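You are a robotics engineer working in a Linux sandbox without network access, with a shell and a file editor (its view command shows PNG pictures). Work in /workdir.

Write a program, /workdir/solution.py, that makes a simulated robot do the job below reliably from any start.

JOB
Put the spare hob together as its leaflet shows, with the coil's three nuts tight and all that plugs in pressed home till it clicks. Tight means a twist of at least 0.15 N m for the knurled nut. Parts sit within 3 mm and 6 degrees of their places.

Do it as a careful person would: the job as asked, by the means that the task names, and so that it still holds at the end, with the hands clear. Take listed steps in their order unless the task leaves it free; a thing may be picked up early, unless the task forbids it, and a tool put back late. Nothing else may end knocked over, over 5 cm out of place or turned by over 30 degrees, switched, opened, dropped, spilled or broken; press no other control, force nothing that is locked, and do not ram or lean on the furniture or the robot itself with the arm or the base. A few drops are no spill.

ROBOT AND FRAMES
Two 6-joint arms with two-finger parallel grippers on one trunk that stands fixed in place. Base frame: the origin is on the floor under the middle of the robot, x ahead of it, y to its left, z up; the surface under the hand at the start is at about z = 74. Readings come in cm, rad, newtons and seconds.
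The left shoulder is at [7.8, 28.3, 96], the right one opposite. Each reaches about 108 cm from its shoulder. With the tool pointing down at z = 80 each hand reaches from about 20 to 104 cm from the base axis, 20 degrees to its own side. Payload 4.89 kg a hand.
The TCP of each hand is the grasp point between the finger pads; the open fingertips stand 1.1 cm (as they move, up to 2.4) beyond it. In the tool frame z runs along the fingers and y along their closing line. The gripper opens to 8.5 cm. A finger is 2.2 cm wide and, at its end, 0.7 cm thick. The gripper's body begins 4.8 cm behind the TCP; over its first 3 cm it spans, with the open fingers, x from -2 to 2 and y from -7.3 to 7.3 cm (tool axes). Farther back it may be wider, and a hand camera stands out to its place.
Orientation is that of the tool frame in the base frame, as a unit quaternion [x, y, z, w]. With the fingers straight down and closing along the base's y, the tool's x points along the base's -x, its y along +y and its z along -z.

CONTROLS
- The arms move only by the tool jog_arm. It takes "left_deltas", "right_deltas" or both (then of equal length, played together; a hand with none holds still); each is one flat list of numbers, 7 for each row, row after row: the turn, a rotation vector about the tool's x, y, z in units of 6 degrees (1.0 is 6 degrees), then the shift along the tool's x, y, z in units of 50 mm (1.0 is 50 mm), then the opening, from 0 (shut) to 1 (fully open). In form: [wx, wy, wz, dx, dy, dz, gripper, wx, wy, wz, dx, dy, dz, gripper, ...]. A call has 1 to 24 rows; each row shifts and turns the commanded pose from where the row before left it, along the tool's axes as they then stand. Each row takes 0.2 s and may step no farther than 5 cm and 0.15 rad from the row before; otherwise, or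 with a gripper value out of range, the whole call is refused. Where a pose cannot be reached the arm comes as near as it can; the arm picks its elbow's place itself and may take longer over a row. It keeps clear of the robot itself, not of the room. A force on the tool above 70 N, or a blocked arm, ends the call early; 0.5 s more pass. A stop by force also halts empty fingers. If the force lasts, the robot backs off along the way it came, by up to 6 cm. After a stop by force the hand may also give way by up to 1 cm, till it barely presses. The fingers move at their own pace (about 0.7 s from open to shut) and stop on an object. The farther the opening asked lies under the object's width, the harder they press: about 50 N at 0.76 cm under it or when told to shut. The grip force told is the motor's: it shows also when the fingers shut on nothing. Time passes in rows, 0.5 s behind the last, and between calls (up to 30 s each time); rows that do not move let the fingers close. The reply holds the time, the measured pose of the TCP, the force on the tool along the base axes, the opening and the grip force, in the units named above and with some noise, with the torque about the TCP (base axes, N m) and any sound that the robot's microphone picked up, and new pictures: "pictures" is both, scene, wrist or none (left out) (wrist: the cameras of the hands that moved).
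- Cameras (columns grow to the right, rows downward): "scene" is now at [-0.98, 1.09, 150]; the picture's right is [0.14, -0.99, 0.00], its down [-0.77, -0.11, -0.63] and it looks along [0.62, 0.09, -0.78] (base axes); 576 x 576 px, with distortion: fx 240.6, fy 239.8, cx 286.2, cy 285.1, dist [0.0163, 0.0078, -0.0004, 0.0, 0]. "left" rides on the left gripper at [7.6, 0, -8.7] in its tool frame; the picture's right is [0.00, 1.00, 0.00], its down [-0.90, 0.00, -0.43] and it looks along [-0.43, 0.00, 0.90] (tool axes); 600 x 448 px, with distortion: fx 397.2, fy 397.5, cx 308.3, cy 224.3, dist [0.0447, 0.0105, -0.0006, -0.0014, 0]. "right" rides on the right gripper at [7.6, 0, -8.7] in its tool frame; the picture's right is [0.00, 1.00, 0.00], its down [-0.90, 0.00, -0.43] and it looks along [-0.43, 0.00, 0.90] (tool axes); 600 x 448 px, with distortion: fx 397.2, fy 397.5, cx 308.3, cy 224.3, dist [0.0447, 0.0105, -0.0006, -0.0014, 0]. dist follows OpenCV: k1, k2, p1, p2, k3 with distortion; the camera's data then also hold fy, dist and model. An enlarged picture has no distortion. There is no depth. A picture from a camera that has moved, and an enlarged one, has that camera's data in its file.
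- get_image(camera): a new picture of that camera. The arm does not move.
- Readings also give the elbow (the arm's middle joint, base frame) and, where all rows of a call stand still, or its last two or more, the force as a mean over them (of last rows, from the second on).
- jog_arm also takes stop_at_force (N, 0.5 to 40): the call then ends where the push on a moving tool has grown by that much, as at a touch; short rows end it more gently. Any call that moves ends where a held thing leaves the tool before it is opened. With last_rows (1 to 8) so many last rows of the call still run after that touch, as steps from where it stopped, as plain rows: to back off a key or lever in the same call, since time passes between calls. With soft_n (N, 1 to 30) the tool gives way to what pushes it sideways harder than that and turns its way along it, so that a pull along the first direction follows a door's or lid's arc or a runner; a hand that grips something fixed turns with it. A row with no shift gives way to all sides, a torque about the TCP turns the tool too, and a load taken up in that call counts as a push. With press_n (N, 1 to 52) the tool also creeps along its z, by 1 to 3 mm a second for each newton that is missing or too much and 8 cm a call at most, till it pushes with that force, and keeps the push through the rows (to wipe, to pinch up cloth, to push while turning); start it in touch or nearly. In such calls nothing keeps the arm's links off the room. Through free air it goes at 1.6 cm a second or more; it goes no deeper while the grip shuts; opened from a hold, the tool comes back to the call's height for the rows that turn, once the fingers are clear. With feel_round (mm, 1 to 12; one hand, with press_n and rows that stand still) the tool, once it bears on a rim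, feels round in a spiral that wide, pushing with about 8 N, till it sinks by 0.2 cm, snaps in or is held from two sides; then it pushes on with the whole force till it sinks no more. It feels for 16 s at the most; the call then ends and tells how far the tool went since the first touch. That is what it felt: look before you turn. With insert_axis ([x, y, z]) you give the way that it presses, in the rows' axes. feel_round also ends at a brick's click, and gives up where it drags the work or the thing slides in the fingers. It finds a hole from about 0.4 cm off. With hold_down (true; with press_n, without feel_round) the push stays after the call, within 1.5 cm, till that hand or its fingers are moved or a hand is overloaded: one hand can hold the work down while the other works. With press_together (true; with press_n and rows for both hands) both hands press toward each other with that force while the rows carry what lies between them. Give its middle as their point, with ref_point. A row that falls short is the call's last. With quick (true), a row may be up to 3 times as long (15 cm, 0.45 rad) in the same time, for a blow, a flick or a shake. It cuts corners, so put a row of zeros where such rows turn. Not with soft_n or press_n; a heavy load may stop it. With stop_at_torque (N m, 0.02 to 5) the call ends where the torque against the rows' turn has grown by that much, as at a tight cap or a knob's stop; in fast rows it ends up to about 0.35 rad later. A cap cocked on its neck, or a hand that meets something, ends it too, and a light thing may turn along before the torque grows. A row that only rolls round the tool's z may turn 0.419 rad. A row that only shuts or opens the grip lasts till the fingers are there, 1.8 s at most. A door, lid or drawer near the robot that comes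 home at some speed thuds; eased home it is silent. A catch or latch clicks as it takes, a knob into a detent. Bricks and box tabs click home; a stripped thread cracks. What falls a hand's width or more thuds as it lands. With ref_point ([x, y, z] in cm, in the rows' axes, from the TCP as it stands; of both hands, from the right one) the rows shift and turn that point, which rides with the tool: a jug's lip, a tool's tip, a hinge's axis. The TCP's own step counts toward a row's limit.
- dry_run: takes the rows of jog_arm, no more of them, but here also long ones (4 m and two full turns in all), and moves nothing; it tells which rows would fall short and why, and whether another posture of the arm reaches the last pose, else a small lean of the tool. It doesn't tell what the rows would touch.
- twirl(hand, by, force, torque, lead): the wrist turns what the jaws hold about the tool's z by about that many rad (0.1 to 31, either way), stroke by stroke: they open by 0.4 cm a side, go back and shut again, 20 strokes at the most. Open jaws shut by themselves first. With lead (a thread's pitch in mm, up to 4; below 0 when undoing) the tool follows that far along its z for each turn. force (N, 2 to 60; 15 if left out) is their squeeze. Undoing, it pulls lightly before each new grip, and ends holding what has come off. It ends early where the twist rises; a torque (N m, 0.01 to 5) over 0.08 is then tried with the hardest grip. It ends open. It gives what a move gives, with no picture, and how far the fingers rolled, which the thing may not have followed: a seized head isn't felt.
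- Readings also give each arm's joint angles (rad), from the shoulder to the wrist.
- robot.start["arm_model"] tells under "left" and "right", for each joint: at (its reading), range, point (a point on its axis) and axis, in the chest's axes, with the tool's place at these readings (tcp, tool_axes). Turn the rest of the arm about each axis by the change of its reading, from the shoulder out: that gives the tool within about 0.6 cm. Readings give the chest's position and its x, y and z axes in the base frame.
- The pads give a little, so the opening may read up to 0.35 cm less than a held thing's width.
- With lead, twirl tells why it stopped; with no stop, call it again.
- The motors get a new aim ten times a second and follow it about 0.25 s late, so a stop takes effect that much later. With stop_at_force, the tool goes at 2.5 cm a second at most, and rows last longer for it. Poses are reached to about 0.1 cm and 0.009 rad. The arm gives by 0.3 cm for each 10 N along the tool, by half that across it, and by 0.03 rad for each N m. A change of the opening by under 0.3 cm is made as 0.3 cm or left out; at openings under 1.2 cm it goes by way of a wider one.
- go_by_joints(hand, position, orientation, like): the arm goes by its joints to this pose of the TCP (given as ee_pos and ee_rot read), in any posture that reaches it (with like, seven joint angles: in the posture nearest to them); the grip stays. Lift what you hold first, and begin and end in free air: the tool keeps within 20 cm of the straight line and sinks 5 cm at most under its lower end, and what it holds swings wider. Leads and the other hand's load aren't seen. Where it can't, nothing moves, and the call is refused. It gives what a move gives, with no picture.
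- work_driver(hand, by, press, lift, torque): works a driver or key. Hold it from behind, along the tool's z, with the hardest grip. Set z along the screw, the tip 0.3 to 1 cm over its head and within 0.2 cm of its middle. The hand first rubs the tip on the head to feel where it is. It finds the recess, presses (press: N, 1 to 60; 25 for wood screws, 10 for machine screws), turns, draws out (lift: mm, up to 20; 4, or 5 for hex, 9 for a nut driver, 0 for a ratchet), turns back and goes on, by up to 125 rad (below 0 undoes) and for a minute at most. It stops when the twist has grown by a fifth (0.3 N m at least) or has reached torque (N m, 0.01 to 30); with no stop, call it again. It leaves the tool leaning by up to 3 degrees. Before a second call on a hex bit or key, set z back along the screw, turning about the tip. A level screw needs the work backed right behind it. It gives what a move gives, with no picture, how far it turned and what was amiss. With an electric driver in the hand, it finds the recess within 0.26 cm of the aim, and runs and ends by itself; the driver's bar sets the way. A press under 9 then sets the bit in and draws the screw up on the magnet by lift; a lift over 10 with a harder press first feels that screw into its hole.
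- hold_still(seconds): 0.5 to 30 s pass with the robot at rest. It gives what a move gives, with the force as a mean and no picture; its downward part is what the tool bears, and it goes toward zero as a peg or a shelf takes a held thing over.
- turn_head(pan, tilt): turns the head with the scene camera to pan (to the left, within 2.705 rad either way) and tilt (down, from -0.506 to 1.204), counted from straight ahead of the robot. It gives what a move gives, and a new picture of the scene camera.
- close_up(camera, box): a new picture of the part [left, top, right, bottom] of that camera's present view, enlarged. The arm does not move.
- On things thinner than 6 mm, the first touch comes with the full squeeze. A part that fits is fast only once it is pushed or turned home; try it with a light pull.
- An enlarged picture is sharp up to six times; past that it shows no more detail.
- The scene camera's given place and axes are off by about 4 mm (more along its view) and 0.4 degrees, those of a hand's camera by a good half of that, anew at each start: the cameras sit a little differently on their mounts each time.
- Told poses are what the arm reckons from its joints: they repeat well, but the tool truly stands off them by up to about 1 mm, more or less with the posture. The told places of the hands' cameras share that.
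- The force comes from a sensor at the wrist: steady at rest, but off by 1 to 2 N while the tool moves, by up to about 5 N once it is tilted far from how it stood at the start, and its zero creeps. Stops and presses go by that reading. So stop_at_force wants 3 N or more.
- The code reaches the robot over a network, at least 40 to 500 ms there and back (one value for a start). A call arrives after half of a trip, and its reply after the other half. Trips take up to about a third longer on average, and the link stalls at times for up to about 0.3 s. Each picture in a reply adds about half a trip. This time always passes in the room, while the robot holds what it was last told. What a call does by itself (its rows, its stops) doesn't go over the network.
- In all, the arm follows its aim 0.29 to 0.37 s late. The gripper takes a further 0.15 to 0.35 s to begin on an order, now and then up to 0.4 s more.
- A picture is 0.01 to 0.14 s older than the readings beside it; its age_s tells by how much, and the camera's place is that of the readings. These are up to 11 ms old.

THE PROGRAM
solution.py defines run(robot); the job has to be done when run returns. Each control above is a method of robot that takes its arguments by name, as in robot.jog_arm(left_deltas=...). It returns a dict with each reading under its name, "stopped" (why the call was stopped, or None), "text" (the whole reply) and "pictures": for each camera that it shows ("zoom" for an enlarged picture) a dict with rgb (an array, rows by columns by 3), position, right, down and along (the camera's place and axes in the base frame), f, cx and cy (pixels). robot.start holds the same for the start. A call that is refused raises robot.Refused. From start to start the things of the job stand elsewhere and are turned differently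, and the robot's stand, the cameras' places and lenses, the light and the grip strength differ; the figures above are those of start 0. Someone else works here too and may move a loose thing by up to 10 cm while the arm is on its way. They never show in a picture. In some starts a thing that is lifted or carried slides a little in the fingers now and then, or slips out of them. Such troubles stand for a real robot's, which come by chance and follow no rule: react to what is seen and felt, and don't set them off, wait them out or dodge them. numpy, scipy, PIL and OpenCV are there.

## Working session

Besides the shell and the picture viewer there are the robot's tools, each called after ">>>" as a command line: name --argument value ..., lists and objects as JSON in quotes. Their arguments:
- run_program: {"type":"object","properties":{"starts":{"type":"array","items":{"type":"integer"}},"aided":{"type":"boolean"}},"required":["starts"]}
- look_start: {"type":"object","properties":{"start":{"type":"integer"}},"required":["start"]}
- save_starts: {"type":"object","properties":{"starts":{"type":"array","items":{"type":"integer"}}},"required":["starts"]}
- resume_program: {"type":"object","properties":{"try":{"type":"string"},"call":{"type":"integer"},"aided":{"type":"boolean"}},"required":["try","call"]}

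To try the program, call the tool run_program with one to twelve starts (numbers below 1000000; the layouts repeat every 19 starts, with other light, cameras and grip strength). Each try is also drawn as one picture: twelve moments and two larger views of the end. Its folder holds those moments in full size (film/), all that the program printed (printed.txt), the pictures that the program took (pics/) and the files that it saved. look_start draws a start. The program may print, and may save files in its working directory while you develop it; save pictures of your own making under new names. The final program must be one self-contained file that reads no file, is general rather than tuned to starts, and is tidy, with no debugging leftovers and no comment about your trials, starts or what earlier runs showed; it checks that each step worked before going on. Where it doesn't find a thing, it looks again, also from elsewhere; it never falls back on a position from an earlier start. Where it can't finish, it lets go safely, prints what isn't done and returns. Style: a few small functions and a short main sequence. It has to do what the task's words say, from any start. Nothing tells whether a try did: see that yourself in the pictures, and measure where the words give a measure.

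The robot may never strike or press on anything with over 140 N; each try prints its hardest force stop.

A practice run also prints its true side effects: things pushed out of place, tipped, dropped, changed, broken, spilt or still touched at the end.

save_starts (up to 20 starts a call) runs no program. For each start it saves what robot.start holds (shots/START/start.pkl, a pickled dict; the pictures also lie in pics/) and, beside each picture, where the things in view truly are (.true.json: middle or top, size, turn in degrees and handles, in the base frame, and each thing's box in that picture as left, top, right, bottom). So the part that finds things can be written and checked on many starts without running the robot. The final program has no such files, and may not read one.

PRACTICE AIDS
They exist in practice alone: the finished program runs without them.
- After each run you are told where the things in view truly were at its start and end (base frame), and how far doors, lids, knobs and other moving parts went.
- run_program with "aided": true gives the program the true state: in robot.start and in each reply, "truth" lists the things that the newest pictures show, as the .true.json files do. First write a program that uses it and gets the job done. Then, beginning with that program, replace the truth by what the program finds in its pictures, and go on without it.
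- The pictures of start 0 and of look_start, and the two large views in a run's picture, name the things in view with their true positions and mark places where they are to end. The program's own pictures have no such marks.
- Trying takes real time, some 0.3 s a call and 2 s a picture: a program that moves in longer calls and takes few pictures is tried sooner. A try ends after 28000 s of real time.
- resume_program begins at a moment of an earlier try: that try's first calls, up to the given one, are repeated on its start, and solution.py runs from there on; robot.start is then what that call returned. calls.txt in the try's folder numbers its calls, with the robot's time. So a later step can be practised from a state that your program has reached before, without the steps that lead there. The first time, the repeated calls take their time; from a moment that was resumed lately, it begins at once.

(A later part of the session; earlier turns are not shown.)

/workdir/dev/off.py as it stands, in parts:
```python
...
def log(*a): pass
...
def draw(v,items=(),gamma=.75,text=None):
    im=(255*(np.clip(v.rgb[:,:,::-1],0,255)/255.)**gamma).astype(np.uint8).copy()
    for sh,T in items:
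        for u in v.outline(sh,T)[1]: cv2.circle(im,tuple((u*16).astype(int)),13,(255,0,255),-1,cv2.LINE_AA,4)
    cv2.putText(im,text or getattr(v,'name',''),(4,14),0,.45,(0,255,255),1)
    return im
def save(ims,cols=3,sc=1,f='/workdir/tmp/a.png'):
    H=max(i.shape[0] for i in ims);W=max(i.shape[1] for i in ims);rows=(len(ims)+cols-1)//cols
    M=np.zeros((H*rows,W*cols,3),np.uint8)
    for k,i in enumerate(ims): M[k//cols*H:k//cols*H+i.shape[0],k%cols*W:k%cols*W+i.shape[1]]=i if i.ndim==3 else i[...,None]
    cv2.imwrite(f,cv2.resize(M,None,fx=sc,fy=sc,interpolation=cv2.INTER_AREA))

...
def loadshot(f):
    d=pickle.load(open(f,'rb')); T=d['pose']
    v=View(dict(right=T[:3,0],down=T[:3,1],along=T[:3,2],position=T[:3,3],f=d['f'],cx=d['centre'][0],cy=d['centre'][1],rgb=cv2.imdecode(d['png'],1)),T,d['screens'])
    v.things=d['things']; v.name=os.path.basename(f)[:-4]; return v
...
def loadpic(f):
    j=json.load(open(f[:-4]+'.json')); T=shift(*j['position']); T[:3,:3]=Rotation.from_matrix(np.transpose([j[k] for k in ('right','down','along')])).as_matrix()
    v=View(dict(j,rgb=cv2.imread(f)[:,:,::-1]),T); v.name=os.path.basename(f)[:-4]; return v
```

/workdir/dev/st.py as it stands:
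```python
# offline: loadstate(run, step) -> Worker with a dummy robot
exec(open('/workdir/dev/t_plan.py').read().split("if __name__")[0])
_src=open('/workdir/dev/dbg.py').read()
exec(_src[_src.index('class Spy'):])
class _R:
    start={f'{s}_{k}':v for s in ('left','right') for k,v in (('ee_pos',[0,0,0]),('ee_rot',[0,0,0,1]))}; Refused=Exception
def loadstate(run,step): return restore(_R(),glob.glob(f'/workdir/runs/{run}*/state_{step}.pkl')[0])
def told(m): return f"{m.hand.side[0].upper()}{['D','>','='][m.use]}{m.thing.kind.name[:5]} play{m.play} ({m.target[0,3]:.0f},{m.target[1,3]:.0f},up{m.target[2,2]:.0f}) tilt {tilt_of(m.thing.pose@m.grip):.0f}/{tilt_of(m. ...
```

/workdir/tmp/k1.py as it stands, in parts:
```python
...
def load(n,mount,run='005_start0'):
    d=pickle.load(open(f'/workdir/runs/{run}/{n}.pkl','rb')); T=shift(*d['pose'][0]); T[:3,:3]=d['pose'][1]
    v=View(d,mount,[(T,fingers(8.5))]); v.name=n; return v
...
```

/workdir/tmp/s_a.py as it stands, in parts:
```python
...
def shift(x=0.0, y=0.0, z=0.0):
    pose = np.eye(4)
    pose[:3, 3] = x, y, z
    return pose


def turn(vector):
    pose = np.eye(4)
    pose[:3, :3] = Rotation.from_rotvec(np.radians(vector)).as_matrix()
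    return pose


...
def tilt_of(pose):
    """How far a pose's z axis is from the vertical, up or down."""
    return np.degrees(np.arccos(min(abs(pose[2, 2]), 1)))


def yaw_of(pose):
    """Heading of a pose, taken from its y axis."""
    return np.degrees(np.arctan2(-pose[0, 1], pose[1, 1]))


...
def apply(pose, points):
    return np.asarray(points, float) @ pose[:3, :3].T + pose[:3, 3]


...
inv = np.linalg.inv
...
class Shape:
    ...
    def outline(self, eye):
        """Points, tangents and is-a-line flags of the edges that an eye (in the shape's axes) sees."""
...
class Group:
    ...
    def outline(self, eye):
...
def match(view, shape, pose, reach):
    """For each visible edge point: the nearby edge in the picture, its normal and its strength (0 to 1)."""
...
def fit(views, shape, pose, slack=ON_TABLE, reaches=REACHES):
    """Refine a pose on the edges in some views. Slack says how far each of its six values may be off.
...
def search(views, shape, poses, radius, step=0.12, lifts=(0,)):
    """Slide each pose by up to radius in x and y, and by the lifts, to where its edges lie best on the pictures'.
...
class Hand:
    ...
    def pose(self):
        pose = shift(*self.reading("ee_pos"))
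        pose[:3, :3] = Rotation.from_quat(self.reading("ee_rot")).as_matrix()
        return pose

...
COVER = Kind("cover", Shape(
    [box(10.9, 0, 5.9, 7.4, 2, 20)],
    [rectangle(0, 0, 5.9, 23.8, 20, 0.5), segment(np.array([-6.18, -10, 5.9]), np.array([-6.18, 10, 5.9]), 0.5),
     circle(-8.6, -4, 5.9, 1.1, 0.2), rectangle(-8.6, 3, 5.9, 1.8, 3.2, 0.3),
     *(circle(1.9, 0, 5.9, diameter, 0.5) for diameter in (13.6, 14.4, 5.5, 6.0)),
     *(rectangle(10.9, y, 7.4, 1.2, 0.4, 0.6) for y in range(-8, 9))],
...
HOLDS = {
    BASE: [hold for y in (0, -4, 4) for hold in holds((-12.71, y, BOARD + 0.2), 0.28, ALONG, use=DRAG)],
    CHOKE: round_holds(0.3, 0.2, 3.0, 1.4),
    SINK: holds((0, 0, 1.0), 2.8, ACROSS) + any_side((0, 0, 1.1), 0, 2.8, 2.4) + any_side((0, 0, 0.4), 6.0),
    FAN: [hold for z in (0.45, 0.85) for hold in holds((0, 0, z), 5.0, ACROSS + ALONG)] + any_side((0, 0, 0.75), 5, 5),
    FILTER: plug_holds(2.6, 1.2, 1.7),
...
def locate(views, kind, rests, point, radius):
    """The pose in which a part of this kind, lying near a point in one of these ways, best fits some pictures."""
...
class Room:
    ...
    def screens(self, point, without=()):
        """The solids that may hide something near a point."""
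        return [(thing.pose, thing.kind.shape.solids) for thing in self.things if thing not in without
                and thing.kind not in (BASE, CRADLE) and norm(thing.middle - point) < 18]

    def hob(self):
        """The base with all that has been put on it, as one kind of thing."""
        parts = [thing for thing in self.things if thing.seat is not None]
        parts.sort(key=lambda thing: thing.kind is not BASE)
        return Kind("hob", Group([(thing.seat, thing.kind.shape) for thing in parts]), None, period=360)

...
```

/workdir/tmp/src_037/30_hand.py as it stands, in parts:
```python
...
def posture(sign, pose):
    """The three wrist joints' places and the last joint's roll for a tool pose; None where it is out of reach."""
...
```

>>> resume_program --try "038_start65" --call 748

```text
start 65: the program ran to its end; ended at 1593 s after 49 calls; force stops 0; side effects: none; picture: runs/044_start65/film.png
truly, at the start (base frame, cm): fan middle [89.5, -19.8, 74.7], turned 165.0 degrees; heat sink middle [50.7, 10.0, 75.2], turned -155.0 degrees; copper choke middle [58.6, 15.7, 74.7], turned -173.0 degrees; copper coil middle [80.1, -2.2, 74.9], turned -73.0 degrees; white spacer middle [62.6, -15.0, 75.4], turned -116.0 degrees; white spacer middle [98.0, -15.6, 75.4], turned 38.0 degrees; white spacer middle [58.5, 2.1, 75.4], turned 169.0 degrees; glass-topped cover middle [90.5, 51.8, 77.7], turned 2.0 degrees; black capacitor middle [55.7, -3.3, 74.8], turned 81.0 degrees; black capacitor middle [57.6, -12.0, 74.8], turned -3.0 degrees; blue relay middle [60.1, 29.6, 74.9], turned -9.0 degrees; yellow filter middle [68.3, -25.0, 74.6], turned 142.0 degrees; fuse middle [70.8, 57.8, 75.2], turned -90.0 degrees; control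 board middle [68.4, 41.5, 75.2], turned -5.0 degrees; knurled nut middle [99.6, 6.1, 74.7], turned -140.0 degrees; knurled nut middle [96.9, 12.4, 74.7], turned -98.0 degrees
truly, at the end (base frame, cm): fan middle [84.0, 17.5, 75.8], turned 151.0 degrees; heat sink middle [79.5, 6.5, 76.3], turned 61.0 degrees; copper choke middle [78.9, 20.1, 75.8], turned 148.0 degrees; copper coil middle [77.5, 14.0, 78.7], turned -119.0 degrees; glass-topped cover middle [59.9, 28.3, 81.5], turned 9.0 degrees; black capacitor middle [75.6, 8.2, 76.2], turned 61.0 degrees; black capacitor middle [72.5, 9.9, 76.2], turned -119.0 degrees; blue relay middle [79.5, 12.9, 76.0], turned -119.0 degrees; fuse middle [71.9, 17.1, 76.5], turned 61.0 degrees; control board middle [67.1, 19.9, 78.6], turned -119.0 degrees; knurled nut middle [69.0, 10.2, 79.0], turned -153.0 degrees; knurled nut middle [83.2, 10.9, 79.0], turned -33.0 degrees; red heat sensor middle [76.6, 14.5, 79.6], turned -103.0 degrees; hob knob middle [50.5, 1.5, 74.9], turned 3.0 degrees
Trying again: the base is not where it was.
GAVE UP the left hand was held up on its way (None)
```

```bash
cd /workdir; grep -v "^  \[s\|^$" runs/043_start65/log.txt | cut -c1-220
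```

```text
grep: runs/043_start65/log.txt: No such file or directory
```

```bash
cd /workdir; grep -v "^$" runs/044_start65/log.txt | cut -c1-220; ls runs/044_start65
```

```text
hand [80.74 32.84 98.73] -60.78 base [83.39 23.29] 0.45
HUNT cover [71.6  26.5  88.65] 12
spotted [(0.48, 76.6, 32.2, 82.2, 1.0), (0.82, 75.8, 28.5, 83.0, 1.0), (0.82, 75.8, 28.5, 83.1, 1.0), (0.82, 75.8, 28.5, 83.1, 1.0)]
best 0.82 [75.84 28.46 83.04] 0.98
  [s001]
  [s002]
  [s003]
  [s004]
  [s005]
  [s006]
MOVE left cover 2 0.60 [75.84 28.46 83.04] [81.79 23.28]
sight cover 0.91 [-0.03  0.05] -0.10
  [s007]
grip -0.04 2.00 2.00 60.70
gripped 0.83 [-0.    0.02] 0.05
  [s008]
held 0.88 0.19 [-0.05  0.03  0.08] [-0.32 -0.18 -0.1 ]
  [s009]
base 0.41 [-5.87 -7.68 -0.01] [-0.02 -0.02 69.92]
  [s010]
TROUBLE the base is not where it was [79.71 23.18 91.55]
GAVE UP the left hand was held up on its way (None)
== state end at call 792
calls.txt
film
film.png
log.txt
pics
printed.txt
s001_hunt.jpg
s001_hunt.pkl
s002_hunt.jpg
s002_hunt.pkl
s003_hunt.jpg
s003_hunt.pkl
s004_hunt.jpg
s004_hunt.pkl
s005_hunt.jpg
s005_hunt.pkl
s006_hunt.jpg
s006_hunt.pkl
s007_sight.jpg
s007_sight.pkl
s008_gripped.jpg
s008_gripped.pkl
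s009_held.jpg
s009_held.pkl
s010_base.jpg
s010_base.pkl
solution.py
state_end.pkl
```

View /workdir/runs/044_start65/film.png

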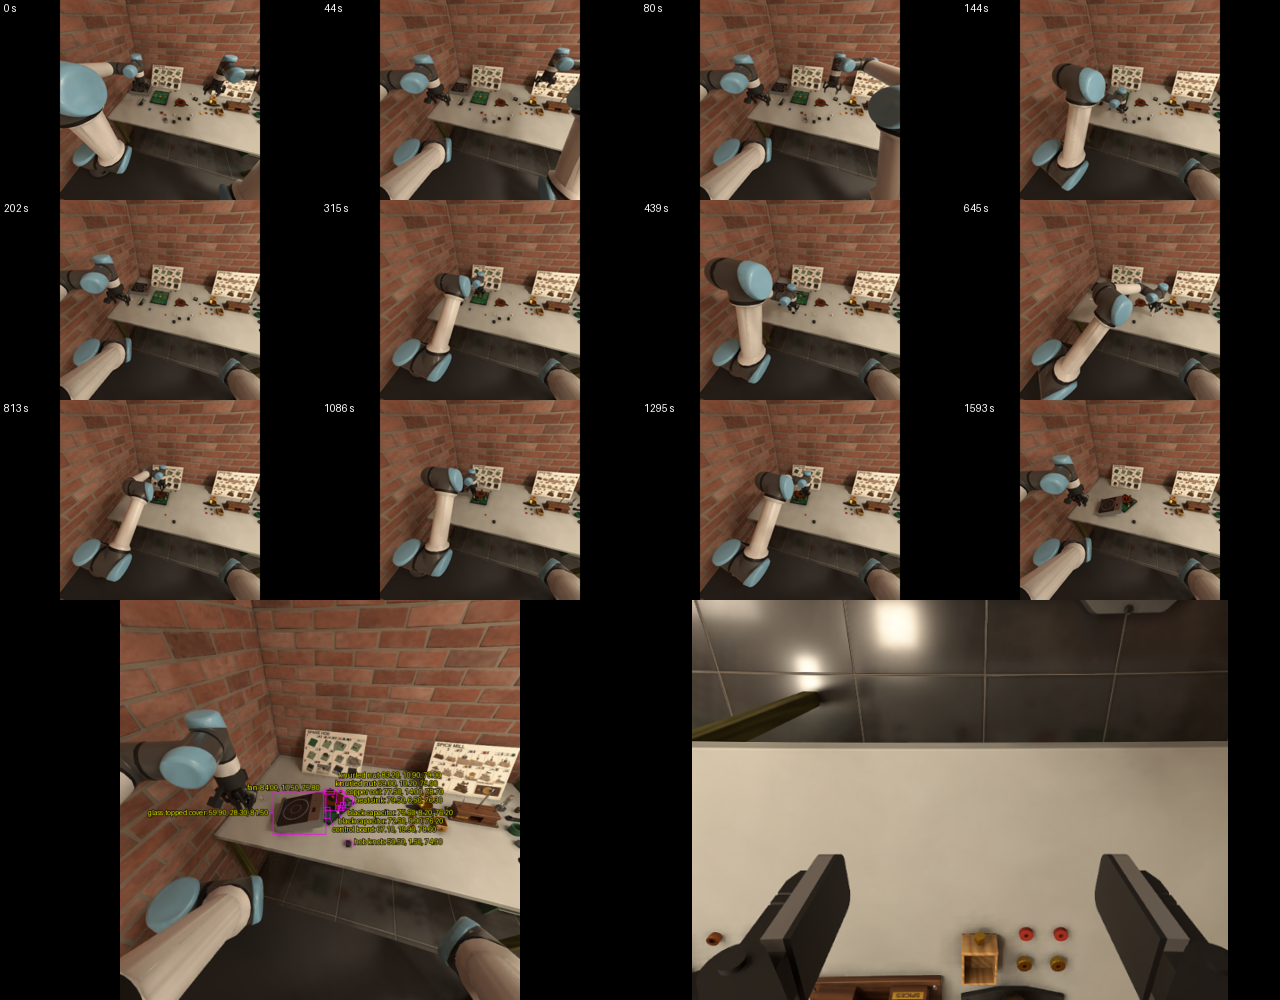

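```bash
cd /workdir && cat > dev/t_b65.py <<'EOF'
exec(open('/workdir/dev/st.py').read())
w=loadstate('030_start46',17); hob=w.room.hob()
fs=sorted(glob.glob('/workdir/runs/038_start65/pics/*_zoom.png'),key=lambda f:int(os.path.basename(f).split('_')[0]))
ims=[]
for f in fs:
    n=int(os.path.basename(f).split('_')[0])
    if 725<n<812:
        v=loadpic(f)
        if v.f<450:
            p,s=locate([v],hob,[shift(z=74)],np.array([80,18,75]),14); print(n,v.eye,round(s,2),p[:2,3],round(yaw_of(p),1)); ims.append(draw(v,[(hob.shape,p)] if s>.5 else []))
ims=ims[-5:]+[cv2.imread('/workdir/runs/044_start65/s010_base.jpg')]
save(ims,3,.8)
EOF
python3 dev/t_b65.py
```

```text
735 [76.85 23.09 92.38] 0.39 [84.181 23.85 ] 4.6
746 [ 39.03 -28.87 111.89] 0.0 [80. 18.] -0.0
748 [ 54.05 -28.92 112.09] 0.0 [80. 18.] -0.0
750 [ 66.1  -28.97 111.86] 0.0 [80. 18.] -0.0
752 [ 66.07  -1.87 111.92] 0.66 [83.413 23.56 ] 0.4
754 [ 54.07  -1.78 111.99] 0.0 [80. 18.] -0.0
756 [ 39.05  -1.9  111.95] 0.0 [80. 18.] -0.0
759 [ 39.06  26.02 112.06] 0.0 [80. 18.] -0.0
761 [ 54.09  26.02 112.27] 0.39 [92.913 23.2  ] 6.6
763 [ 65.97  25.94 112.19] 0.5 [84.053 23.407] 0.1
765 [ 43.77  29.95 112.08] 0.0 [80. 18.] -0.0
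768 [ 49.01  57.11 112.1 ] 0.0 [80. 18.] -0.0
770 [ 71.99  57.08 112.21] 0.0 [80. 18.] -0.0
772 [ 77.8   51.54 109.95] 0.41 [68.    21.386] -98.0
774 [90.47 51.61 88.28] 0.0 [80. 18.] -0.0
805 [73.82 53.33 86.47] 0.0 [80. 18.] -0.0
811 [ 58.96  26.46 109.75] 0.0 [80. 18.] -0.0
```

View /workdir/tmp/a.png

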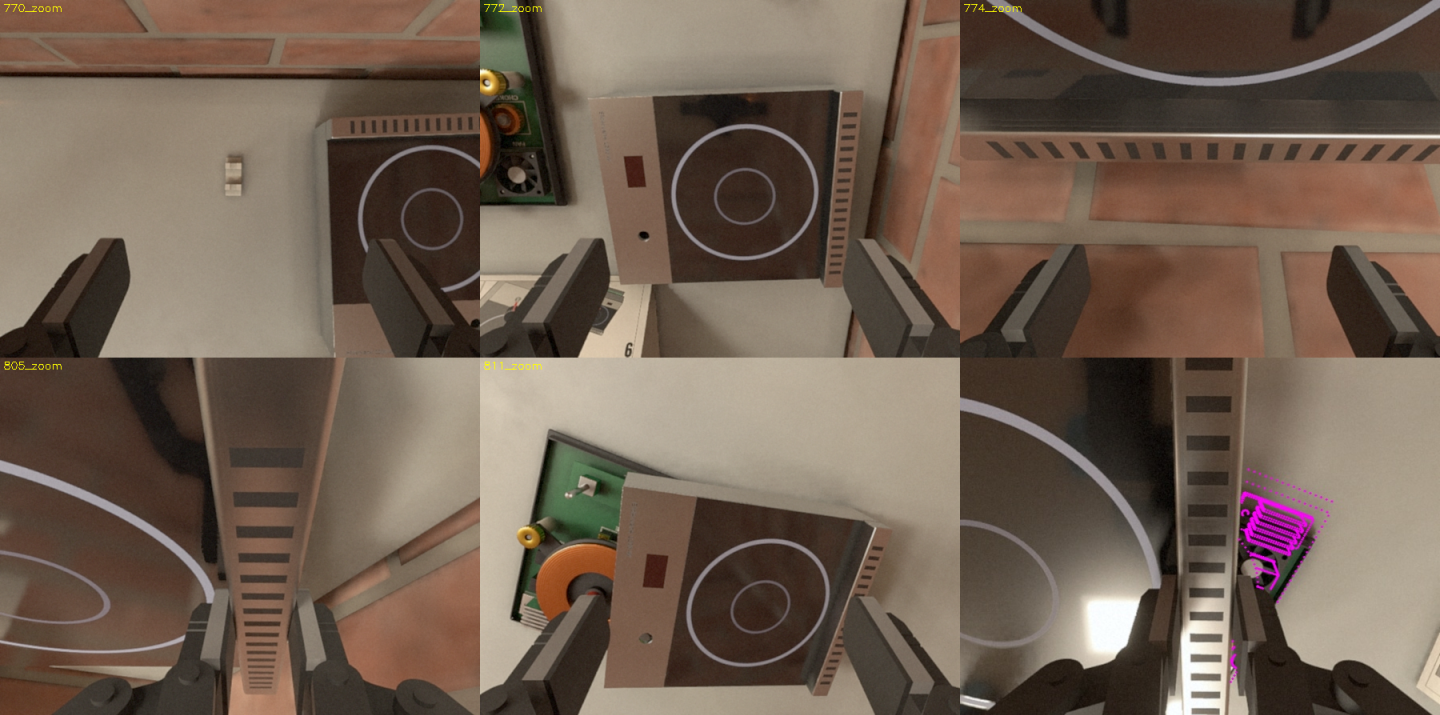

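```bash
cd /workdir && cat > dev/t_covgrip.py <<'EOF'
exec(open('/workdir/dev/off.py').read())
for f in sorted(glob.glob('/workdir/runs/0[234]*/log.txt')):
    L=open(f).read().split('\n'); d=os.path.dirname(f)
    for i,l in enumerate(L):
        m=re.match(r'MOVE (\w+) cover ([12]) ',l)
        if not m: continue
        blk=[]
        for x in L[i+1:]:
            if x.startswith(('MOVE','== ')): break
            blk.append(x)
        g=[k for k,x in enumerate(blk) if x.startswith('gripped')]
        if not g: continue
        n=blk[g[0]+1].strip(' []'); p=glob.glob(f'{d}/{n}_gripped.pkl')
        if not p: continue
        s=pickle.load(open(p[0],'rb')); tool=s['screens'][0][0]; cov=s['things'][0][1]; rel=inv(cov)@tool
        grip=[x for x in blk if x.startswith('grip ')][:1]; out=[x[:62] for x in blk if x.startswith(('held','TROUBLE'))][:1]
        if 'test drop' in str(out): continue
        print(d[-11:],m[2],'axis',rel[:3,2].round(2),'tcp',rel[:3,3].round(1),grip[0][5:] if grip else '',out)
EOF
python3 dev/t_covgrip.py; python3 - <<'EOF'
exec(open('/workdir/dev/st.py').read())
w=loadstate('030_start46',17); v=loadpic('/workdir/runs/038_start65/pics/805_zoom.png'); tool=v.pose@inv(w.hands[0].mount); print(tool, tilt_of(tool))
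for h,wd,u in HOLDS[COVER][:14:]: print(h[:3,2].round(2),h[:3,3].round(2),apply(h,np.array([[-1.1,0,0],[1.1,0,0]]))[:,2].round(2),u)
EOF
```

```text
021_start32 2 axis [-0.01  0.18 -0.98] tcp [10.8 -0.4  8.5] -0.06 2.00 2.00 47.20 ['held 0.93 0.15 [-0.02  0.04  0.07] [-0.17 -0.2   0.1 ]']
021_start34 1 axis [-0.    0.17 -0.99] tcp [10.9 -0.3  8.5] -0.05 2.00 2.00 62.90 []
021_start34 2 axis [-0.   -0.34 -0.94] tcp [11.   0.8  8.7] -0.00 2.00 2.00 62.50 ['held 0.91 0.12 [ 0.01 -0.02  0.04] [ 0.26 -0.11  0.14]']
021_start35 2 axis [-0.    0.17 -0.98] tcp [10.8 -0.3  8.6] -0.00 1.99 2.00 49.60 ['held 0.88 0.18 [ 0.01 -0.07  0.08] [ 0.33  0.09 -0.24]']
021_start36 2 axis [ 0. -0. -1.] tcp [10.9 -0.   8.5] 0.02 2.00 2.00 38.00 ['held 0.73 0.33 [-0.   -0.02  0.16] [-0.4   0.38 -0.28]']
021_start56 2 axis [-0.01 -0.01 -1.  ] tcp [10.8 -0.1  8.4] -0.04 2.00 2.00 46.00 ['held 0.91 0.12 [ 0.01 -0.02  0.02] [ 0.32 -0.03 -0.21]']
022_start56 2 axis [ 0.   -0.5  -0.87] tcp [10.9  1.4  8.7] 0.07 2.00 2.00 45.20 ['held 0.61 0.33 [0.1  0.14 0.04] [-0.59  0.34 -0.29]']
023_start38 1 axis [-0.   -0.34 -0.94] tcp [10.8  0.8  8.6] -0.09 2.01 2.00 45.70 []
023_start38 2 axis [ 0.  0. -1.] tcp [10.9  0.   8.5] 0.03 2.01 2.00 45.80 ['held 0.91 0.40 [0.02 0.03 0.16] [ 0.99 -0.07  0.07]']
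023_start40 1 axis [ 0. -0. -1.] tcp [10.8  0.1  8.5] 0.01 1.99 2.00 43.60 []
023_start40 2 axis [ 0.01  0.   -1.  ] tcp [10.8  0.   8.5] 0.01 1.99 2.00 42.90 ['held 0.74 0.32 [-0.08 -0.02  0.19] [ 0.13  0.48 -0.27]']
023_start41 1 axis [ 0.  0. -1.] tcp [10.9  0.   8.5] 0.02 1.99 2.00 48.50 []
023_start41 1 axis [ 0.  0. -1.] tcp [10.9 -0.   8.5] -0.01 1.99 2.00 47.50 []
023_start41 2 axis [ 0.  0. -1.] tcp [10.9  0.   8.5] 0.03 1.99 2.00 48.00 ['held 0.64 0.59 [0.02 0.   0.38] [-0.36  0.65  0.42]']
023_start42 1 axis [ 0.   -0.01 -1.  ] tcp [10.9 -0.   8.5] 0.03 2.00 2.00 37.90 []
023_start42 2 axis [-0.  0. -1.] tcp [10.9 -0.   8.5] 0.03 2.00 2.00 47.40 ['held 0.84 0.21 [-0.06 -0.08  0.01] [-0.26 -0.25 -0.28]']
023_start44 1 axis [-0.    0.18 -0.98] tcp [10.8 -0.3  8.6] -0.02 1.99 2.00 47.90 []
023_start44 2 axis [ 0. -0. -1.] tcp [10.9  0.   8.5] -0.01 1.99 2.00 47.40 ['held 0.87 0.22 [-0.12 -0.08  0.11] [-0.17 -0.11 -0.01]']
023_start45 1 axis [-0. -0. -1.] tcp [10.9 -0.   8.5] 0.04 2.00 2.00 43.60 []
026_start44 1 axis [-0.01  0.18 -0.98] tcp [10.8 -0.3  8.7] 0.08 1.99 2.00 48.20 ['TROUBLE something slipped out of the left hand [84.17 32.69 88']
026_start44 1 axis [-0.  0. -1.] tcp [10.8 -0.   8.4] -0.03 1.99 2.00 38.30 []
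029_start38 1 axis [ 0.   -0.34 -0.94] tcp [10.9  0.8  8.7] 0.01 2.01 2.00 45.20 []
029_start40 1 axis [-0.  0. -1.] tcp [10.9 -0.   8.6] 0.09 1.99 2.00 43.50 []
030_start46 2 axis [ 0.   -0.5  -0.87] tcp [10.9  1.3  8.6] -0.09 2.00 2.00 49.60 ['held 0.76 0.36 [0.02 0.09 0.11] [-0.9   0.05 -0.15]']
030_start47 2 axis [ 0.    0.01 -1.  ] tcp [10.9 -0.   8.5] 0.01 2.01 2.00 55.20 ['held 0.90 0.21 [-0.02 -0.04  0.1 ] [ 0.35 -0.18 -0.03]']
030_start48 1 axis [-0. -0. -1.] tcp [10.9 -0.1  8.5] -0.01 2.00 2.00 46.50 []
030_start48 1 axis [-0. -0. -1.] tcp [10.9  0.1  8.4] -0.05 2.00 2.00 60.00 []
030_start48 1 axis [-0. -0. -1.] tcp [10.9 -0.   8.5] 0.03 2.00 2.00 59.70 []
030_start48 1 axis [-0. -0. -1.] tcp [10.9 -0.   8.5] 0.05 2.00 2.00 59.60 []
030_start48 1 axis [-0.  0. -1.] tcp [10.9  0.   8.5] -0.03 2.00 2.00 59.90 []
030_start48 1 axis [ 0.  0. -1.] tcp [10.9 -0.   8.4] -0.05 2.00 2.00 59.60 []
030_start48 1 axis [ 0. -0. -1.] tcp [10.9  0.   8.5] 0.06 2.00 2.00 59.70 ['TROUBLE something slipped out of the left hand [75.39 40.79 84']
030_start48 1 axis [-0.  0. -1.] tcp [10.9 -0.   8.5] 0.04 2.00 2.00 59.50 []
030_start48 1 axis [ 0. -0. -1.] tcp [10.9 -0.1  8.5] 0.03 2.00 2.00 59.60 []
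030_start48 1 axis [ 0.  0. -1.] tcp [10.9  0.   8.5] 0.02 2.00 2.00 59.50 []
030_start48 1 axis [-0. -0. -1.] tcp [10.9  0.1  8.5] 0.02 2.00 2.00 59.70 []
030_start48 1 axis [-0.    0.01 -1.  ] tcp [10.9 -0.   8.5] 0.04 2.00 2.00 59.80 []
030_start48 1 axis [ 0.  0. -1.] tcp [10.9  0.   8.5] 0.01 2.00 2.00 59.50 []
030_start49 2 axis [ 0.    0.01 -1.  ] tcp [10.9  0.   8.5] 0.03 2.01 2.00 59.80 ['held 0.90 0.27 [-0.   -0.06  0.14] [ 0.57  0.01 -0.03]']
030_start50 1 axis [-0.    0.17 -0.98] tcp [10.9 -0.3  8.6] 0.06 2.00 2.00 44.10 []
030_start50 2 axis [ 0.  0. -1.] tcp [10.9 -0.   8.5] 0.03 2.00 2.00 56.50 ['held 0.91 0.27 [-0.03 -0.05  0.13] [ 0.5  -0.18 -0.03]']
030_start52 1 axis [-0.  0. -1.] tcp [10.9 -0.   8.5] -0.00 1.99 2.00 55.50 []
030_start52 2 axis [-0.  0. -1.] tcp [10.9 -0.   8.5] -0.03 1.99 2.00 44.20 ['held 0.87 0.42 [-0.08  0.06  0.2 ] [-0.65 -0.4  -0.02]']
030_start53 1 axis [ 0. -0. -1.] tcp [10.9 -0.   8.5] -0.00 2.00 2.00 62.30 []
030_start53 2 axis [ 0. -0. -1.] tcp [10.9  0.   8.5] 0.02 2.00 2.00 61.70 ['held 0.89 0.19 [-0.01  0.04  0.09] [-0.38  0.08 -0.03]']
032_start38 1 axis [-0.   -0.35 -0.94] tcp [10.9  0.8  8.7] 0.03 2.01 2.00 46.00 ['TROUBLE something slipped out of the left hand [65.41 45.8  92']
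032_start38 1 axis [ 0.   -0.34 -0.94] tcp [10.9  0.9  8.7] -0.01 2.01 2.00 45.30 []
032_start41 1 axis [ 0.  0. -1.] tcp [10.9 -0.1  8.5] 0.05 1.99 2.00 61.10 ['TROUBLE something slipped out of the left hand [62.34 36.07 84']
033_start41 1 axis [-0.   -0.01 -1.  ] tcp [10.9 -0.1  8.4] -0.03 1.99 2.00 61.00 []
035_start54 2 axis [-0.    0.01 -1.  ] tcp [10.9 -0.   8.5] -0.01 2.00 2.00 54.60 ['held 0.91 0.19 [-0.01 -0.04  0.1 ] [ 0.41 -0.02  0.04]']
035_start55 2 axis [ 0. -0. -1.] tcp [10.9 -0.   8.6] 0.06 1.99 2.00 46.40 ['held 0.89 0.28 [ 0.01 -0.06  0.13] [ 0.53 -0.1  -0.17]']
035_start57 1 axis [-0.   -0.34 -0.94] tcp [10.9  0.8  8.6] -0.02 2.01 2.00 48.60 []
035_start57 2 axis [ 0.    0.01 -1.  ] tcp [10.9 -0.   8.5] -0.00 2.01 2.00 48.20 ['held 0.90 0.24 [-0.03 -0.05  0.11] [ 0.47 -0.14  0.04]']
035_start58 2 axis [-0.   -0.5  -0.87] tcp [10.9  1.2  8.6] 0.01 1.99 2.00 56.00 ['held 0.75 0.16 [0.   0.03 0.04] [-0.38  0.12 -0.14]']
035_start59 1 axis [-0.    0.01 -1.  ] tcp [10.9  0.   8.5] 0.06 2.00 2.00 51.80 []
035_start59 2 axis [ 0.  0. -1.] tcp [10.9  0.   8.5] 0.02 2.00 2.00 40.60 ['held 0.78 0.40 [ 0.02 -0.04  0.25] [ 0.49 -0.17 -0.34]']
035_start60 1 axis [-0.01  0.   -1.  ] tcp [10.9 -0.   8.5] 0.02 2.01 2.00 46.20 []
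035_start60 2 axis [-0.    0.01 -1.  ] tcp [10.9 -0.1  8.5] 0.03 2.01 2.00 45.40 ['held 0.87 0.40 [-0.   -0.07  0.21] [ 0.72 -0.12 -0.2 ]']
035_start62 2 axis [-0.    0.17 -0.99] tcp [10.9 -0.3  8.5] -0.04 1.99 2.00 45.80 ['held 0.89 0.15 [ 0.01 -0.03  0.06] [ 0.24 -0.14 -0.18]']
039_start54 2 axis [ 0. -0. -1.] tcp [10.9 -0.   8.5] 0.03 2.00 2.00 53.90 ['held 0.91 0.23 [-0.02 -0.05  0.11] [0.48 0.05 0.1 ]']
042_start59 2 axis [-0.  0. -1.] tcp [10.9 -0.1  8.6] 0.10 2.00 2.00 41.70 ['held 0.89 0.38 [-0.05 -0.06  0.2 ] [ 0.63 -0.24  0.02]']
044_start65 2 axis [ 0.  0. -1.] tcp [10.9 -0.   8.4] -0.04 2.00 2.00 60.70 ['held 0.88 0.19 [-0.05  0.03  0.08] [-0.32 -0.18 -0.1 ]']
[[-0.753 -0.489  0.44  83.007]
 [-0.425  0.872  0.242 58.282]
 [-0.502 -0.004 -0.865 82.868]
 [ 0.     0.     0.     1.   ]] 30.131797030555546
[ 0.  0. -1.] [10.9   0.    6.05] [6.05 6.05] 2
[-0. -0. -1.] [10.9   0.    6.05] [6.05 6.05] 2
[-0.   -0.17 -0.98] [10.9  -0.08  6.17] [5.98 6.36] 2
[ 0.    0.17 -0.98] [10.9   0.08  6.17] [6.36 5.98] 2
[-0.   -0.34 -0.94] [10.9  -0.03  6.36] [5.98 6.73] 2
[ 0.    0.34 -0.94] [10.9   0.03  6.36] [6.73 5.98] 2
[-0.   -0.5  -0.87] [10.9   0.05  6.53] [5.98 7.08] 2
[ 0.    0.5  -0.87] [10.9  -0.05  6.53] [7.08 5.98] 2
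[ 0.    0.17 -0.98] [10.9   0.08  6.17] [5.98 6.36] 2
[-0.   -0.17 -0.98] [10.9  -0.08  6.17] [6.36 5.98] 2
[ 0.    0.34 -0.94] [10.9   0.03  6.36] [5.98 6.73] 2
[-0.   -0.34 -0.94] [10.9  -0.03  6.36] [6.73 5.98] 2
[ 0.    0.5  -0.87] [10.9  -0.05  6.53] [5.98 7.08] 2
[-0.   -0.5  -0.87] [10.9   0.05  6.53] [7.08 5.98] 2
```

```bash
cd /workdir && tail -14 runs/044_start65/calls.txt; sed -n '/^def posture/,/^class Hand/p' src/30_hand.py | head -60; cat > dev/t_pb.py <<'EOF'
exec(open('/workdir/dev/st.py').read())
w=loadstate('044_start65','end'); h=w.hands[0]
print(h.reply['text']); print(h.pose, yaw_of(h.pose), posture(1,h.pose)[1] if posture(1,h.pose) else None)
cov=[t for t in w.room.things if t.kind is COVER][0]; print(cov.pose)
s=pickle.load(open('/workdir/runs/044_start65/s008_gripped.pkl','rb')); tool=s['screens'][0][0]; print(tool,yaw_of(tool),posture(1,tool)[1])
s=pickle.load(open('/workdir/runs/044_start65/s010_base.pkl','rb')); t2=s['screens'][0][0]; print(t2,yaw_of(t2),posture(1,t2)[1])
EOF
python3 dev/t_pb.py
```

```text
784 1564.0 s jog_arm
785 1565.5 s jog_arm
786 1567.7 s jog_arm
787 1567.8 s close_up
788 1569.3 s jog_arm
789 1573.1 s jog_arm
790 1573.2 s close_up
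791 1573.3 s close_up
792 1584.2 s jog_arm
793 1586.0 s jog_arm
794 1587.2 s jog_arm
795 1589.1 s jog_arm
796 1590.3 s jog_arm
797 1592.8 s jog_arm
def posture(sign, pose):
    """The three wrist joints' places and the last joint's roll for a tool pose; None where it is out of reach."""
    shoulder = np.array([6, 42 * sign, 96])
    last = pose[:3, 3] - 24.18 * pose[:3, 2]
    out = last - shoulder
    if norm(out[:2]) < 25:
        return None
    heading = np.arctan2(out[1], out[0]) + sign * np.arcsin(13.4 / norm(out[:2]))
    across = np.array([-np.sin(heading), np.cos(heading), 0])
    link = np.array([-pose[2, 2] * across[1], pose[2, 2] * across[0], pose[0, 2] * across[1] - pose[1, 2] * across[0]])
    link /= norm(link)
    middle = last - 10.03 * link
    joints = np.array([middle + 12.7 * sign * across, middle, last])
    if not 22 < norm(joints[0] - shoulder) < 81.2 or norm(joints[:, :2], axis=1).min() < 21:
        return None
    return joints, np.degrees(np.arctan2(link @ pose[:3, 1], -link @ pose[:3, 0]))


def eyeing(point, distance, yaw, slant):
    """The tool pose whose camera looks at a point, heading along yaw and slanting so far from straight down."""
    return flat(*point, yaw) @ turn(Y * (180 - slant)) @ turn(Z * 90) @ shift(z=-distance) @ inv(CAMERA)


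class Hand:
time: 1584.2
left_ee_pos: [58.16, 39.01, 84.98]
left_ee_rot: [0.011, 1.0, -0.011, -0.001]
left_force: [-4.2, -2.2, 27.8]
left_torque: [-0.91, 0.19, -0.59]
left_finger_gap: 2.04
left_gripper_force: 60.8
left_joint angles: [-0.213, 0.3, 0.0, 2.046, 2.337, 1.548, -0.236]
left_elbow: [18.4, 44.0, 136.59]
right_ee_pos: [33.88, -45.06, 108.05]
right_ee_rot: [0.001, 1.0, 0.002, -0.003]
right_force: [-1.0, 0.4, -0.7]
right_torque: [-0.04, -0.11, 0.0]
right_finger_gap: 8.52
right_gripper_force: 0.0
right_joint angles: [-0.602, -0.607, 0.0, 2.142, 1.525, 1.573, -0.602]
right_elbow: [-13.62, -27.69, 130.89]
left joints allow a turn about the tool's z of: [2.793, -3.142]
chest position: [-0.05, -0.04, 96.0]
chest axes: [[1.0, 0.0, 0.0007], [0.0, 1.0, 0.0004], [-0.0007, -0.0004, 1.0]]
head pan, tilt: [0.251, 0.747]
[[-1.     0.022 -0.002 58.16 ]
 [ 0.022  1.    -0.022 39.01 ]
 [ 0.002 -0.022 -1.    84.98 ]
 [ 0.     0.     0.     1.   ]] -1.259347353542216 13.422226850534996
[[ 0.187 -0.981  0.047 75.496]
 [ 0.959  0.192  0.206 27.153]
 [-0.211  0.007  0.977 76.542]
 [ 0.     0.     0.     1.   ]]
[[-0.982  0.183 -0.047 77.95 ]
 [ 0.189  0.96  -0.205 39.35 ]
 [ 0.008 -0.21  -0.978 82.49 ]
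 [ 0.     0.     0.     1.   ]] -10.798113422361416 23.724908789969067
[[-0.014  1.     0.001 79.71 ]
 [ 1.     0.014 -0.007 23.18 ]
 [-0.007  0.001 -1.    91.55 ]
 [ 0.     0.     0.     1.   ]] -89.18932965295565 85.13978127766183
```

```bash
cd /workdir && cat > dev/t_fb.py <<'EOF'
exec(open('/workdir/dev/st.py').read())
for run,st,state in (('044_start65','044_start65','end'),('039_start54','035_start54',17),('042_start59','035_start59',17)):
    w=loadstate(st,state); hob=w.room.hob(); fs=sorted(glob.glob(f'/workdir/runs/{run}/s*_hunt.pkl'))
    for k in range(0,len(fs),6):
        vs=[loadshot(f) for f in fs[k:k+6:2]]
        for v in vs: v.screens=v.screens[:1]+[(v.things[0][1],COVER.shape.solids)]
        for off in ((0,0),(9,-9)):
            t=time.time(); p,s=locate(vs,hob,[shift(z=74)],w.base.middle+[*off,0]*np.array(run!='044_start65'),16)
            print(run,k,round(s,2),p[:2,3],round(yaw_of(p),1),'was',w.base.pose[:2,3],round(fit(vs,hob.shape,w.base.pose)[1],2),[len(v.outline(hob.shape,p)[0]) for v in vs],round(time.time()-t,1))
EOF
python3 dev/t_fb.py
```

```text
044_start65 0 0.0 [81.792 23.279] -0.0 was [83.392 23.291] 0.06 [724, 1350, 959] 19.7
044_start65 0 0.0 [81.792 23.279] -0.0 was [83.392 23.291] 0.06 [724, 1350, 959] 19.3
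039_start54 0 0.79 [68.485 13.416] -0.0 was [68.49  13.415] 0.79 [1161, 1350, 926] 21.1
039_start54 0 0.43 [68.037 14.023] -4.2 was [68.49  13.415] 0.79 [1048, 1345, 884] 20.4
039_start54 6 0.77 [68.474 13.464] -0.1 was [68.49  13.415] 0.77 [781, 1785, 944] 20.6
039_start54 6 0.37 [69.995 13.361] 159.0 was [68.49  13.415] 0.77 [807, 1391, 830] 20.7
039_start54 12 0.78 [68.476 13.468] -0.1 was [68.49  13.415] 0.78 [1104, 2037, 1090] 21.2
039_start54 12 0.0 [75.89   4.415] -0.0 was [68.49  13.415] 0.78 [720, 903, 787] 20.0
039_start54 18 0.77 [68.491 13.411] -0.0 was [68.49  13.415] 0.77 [1209, 1053, 680] 20.8
039_start54 18 0.34 [64.752 15.187] -153.5 was [68.49  13.415] 0.77 [1815, 1392, 1046] 21.2
042_start59 0 0.67 [78.647 13.23 ] 1.0 was [78.558 13.333] 0.77 [352, 1689, 1142] 21.0
042_start59 0 0.0 [85.958  4.327] -0.0 was [78.558 13.333] 0.77 [588, 885, 638] 20.2
042_start59 6 0.8 [78.558 13.333] 0.2 was [78.558 13.333] 0.8 [1382, 1423, 1071] 21.1
042_start59 6 0.44 [78.598 12.944] 3.1 was [78.558 13.333] 0.8 [1393, 1412, 1103] 20.8
042_start59 12 0.79 [78.542 13.348] 0.3 was [78.558 13.333] 0.79 [858, 1973, 931] 20.8
042_start59 12 0.27 [79.956 11.172] -82.3 was [78.558 13.333] 0.79 [815, 2028, 872] 21.0
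042_start59 18 0.41 [78.765 13.072] -4.3 was [78.558 13.333] 0.78 [1177, 1029, 673] 20.3
042_start59 18 0.36 [79.485 12.787] 109.1 was [78.558 13.333] 0.78 [1345, 1275, 578] 19.9
042_start59 24 0.32 [68.799 19.281] 155.8 was [78.558 13.333] 0.77 [0, 312, 3] 20.0
042_start59 24 0.0 [85.958  4.327] -0.0 was [78.558 13.333] 0.77 [702, 978, 713] 19.9
```

```bash
cd /workdir && cat > dev/t_fb.py <<'EOF'
exec(open('/workdir/dev/st.py').read())
def trace(views,shape,start,screens):
    found=[]
    for x,y in itertools.product((-9,0,9),repeat=2):
        pose=shift(x,y)@start
        for most,pitch,radius,step in ((40,5,5.5,.3),(4,2,1.5,.15)):
            pose,s=search(views,shape,[pose@turn(Z*yaw) for yaw in range(-most,most+1,pitch)],radius,step)[0]
        found.append((pose,s))
    found.sort(key=score_of,reverse=True)
    for v in views: v.screens=v.screens+screens
    return found,[fit(views,shape,p) for p,s in found]
cases=(('044_start65','044_start65','end'),('039_start54','035_start54',17),('042_start59','035_start59',17))
for run,st,state in [cases[int(a)] for a in sys.argv[1:]]:
    w=loadstate(st,state); hob=w.room.hob(); fs=sorted(glob.glob(f'/workdir/runs/{run}/s*_hunt.pkl'))
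    for k in range(0,len(fs),6):
        vs=[loadshot(f) for f in fs[k:k+6:2]]
        for v in vs: v.screens=v.screens[:1]
        start=w.base.pose if run=='044_start65' else shift(6,-11)@w.base.pose@turn(Z*(22 if k%12 else -17))
        t=time.time(); c,f=trace(vs,hob.shape,start,[(vs[0].things[0][1],COVER.shape.solids)]); f.sort(key=score_of,reverse=True)
        show=lambda L:[(round(float(s),2),*p[:2,3].round(1).tolist(),round(float(yaw_of(p)))) for p,s in L[:3]]
        print(run,k,'was',w.base.pose[:2,3],show(c),'fit',show(f),round(time.time()-t),flush=True)
EOF
(python3 dev/t_fb.py 0 1 > tmp/fb1.txt & python3 dev/t_fb.py 2 > tmp/fb2.txt; wait); cat tmp/fb1.txt tmp/fb2.txt
```

```text
044_start65 0 was [83.392 23.291] [(0.36, 76.2, 13.1, -23), (0.32, 78.9, 34.5, 6), (0.3, 78.0, 29.4, 9)] fit [(0.74, 76.1, 13.1, -22), (0.29, 79.4, 13.8, 9), (0.19, 85.7, 7.4, 16)] 32
039_start54 0 was [68.49  13.415] [(0.56, 68.5, 13.4, 1), (0.54, 68.5, 13.5, -1), (0.36, 64.7, -0.3, -30)] fit [(0.79, 68.5, 13.4, 0), (0.79, 68.5, 13.4, 0), (0.25, 64.7, -0.3, -30)] 34
039_start54 6 was [68.49  13.415] [(0.49, 68.5, 13.5, -1), (0.41, 73.9, 5.9, 66), (0.38, 78.7, 8.1, -15)] fit [(0.77, 68.5, 13.5, 0), (0.33, 69.1, 11.9, 60), (0.29, 73.9, 5.9, 66)] 34
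039_start54 12 was [68.49  13.415] [(0.52, 68.3, 13.5, 0), (0.41, 78.2, 11.6, -29), (0.38, 75.1, 14.1, -8)] fit [(0.78, 68.5, 13.5, 0), (0.36, 75.1, 14.1, -8), (0.29, 78.3, 11.7, -29)] 34
039_start54 18 was [68.49  13.415] [(0.55, 68.6, 13.5, -1), (0.48, 68.6, 13.2, -4), (0.41, 76.6, 14.4, 16)] fit [(0.78, 68.5, 13.4, 0), (0.48, 68.6, 13.2, -4), (0.35, 72.9, 4.5, 53)] 33
042_start59 0 was [78.558 13.333] [(0.42, 78.9, 13.6, -3), (0.39, 91.6, 12.2, -7), (0.39, 86.2, 13.4, 6)] fit [(0.54, 78.8, 13.5, -2), (0.38, 86.2, 13.4, 6), (0.27, 91.6, 12.2, -7)] 33
042_start59 6 was [78.558 13.333] [(0.59, 78.6, 13.1, 0), (0.38, 74.5, 7.3, -2), (0.37, 88.8, 15.4, 23)] fit [(0.8, 78.6, 13.3, 0), (0.26, 83.2, 5.9, 64), (0.24, 79.7, 10.5, 19)] 34
042_start59 12 was [78.558 13.333] [(0.52, 78.4, 13.3, 0), (0.45, 89.7, 4.9, -30), (0.39, 87.7, 11.5, -14)] fit [(0.79, 78.5, 13.4, 0), (0.35, 89.6, 4.9, -30), (0.32, 84.4, 12.8, -10)] 33
042_start59 18 was [78.558 13.333] [(0.61, 78.6, 13.3, 0), (0.54, 78.6, 13.3, 0), (0.44, 83.1, 4.6, 56)] fit [(0.78, 78.6, 13.3, 0), (0.78, 78.6, 13.3, 0), (0.32, 83.1, 4.6, 55)] 33
042_start59 24 was [78.558 13.333] [(0.47, 78.6, 13.4, 0), (0.42, 92.2, 10.0, -30), (0.37, 81.0, 13.9, -13)] fit [(0.77, 78.5, 13.3, 0), (0.37, 80.9, 13.9, -13), (0.33, 92.2, 10.0, -30)] 33
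```

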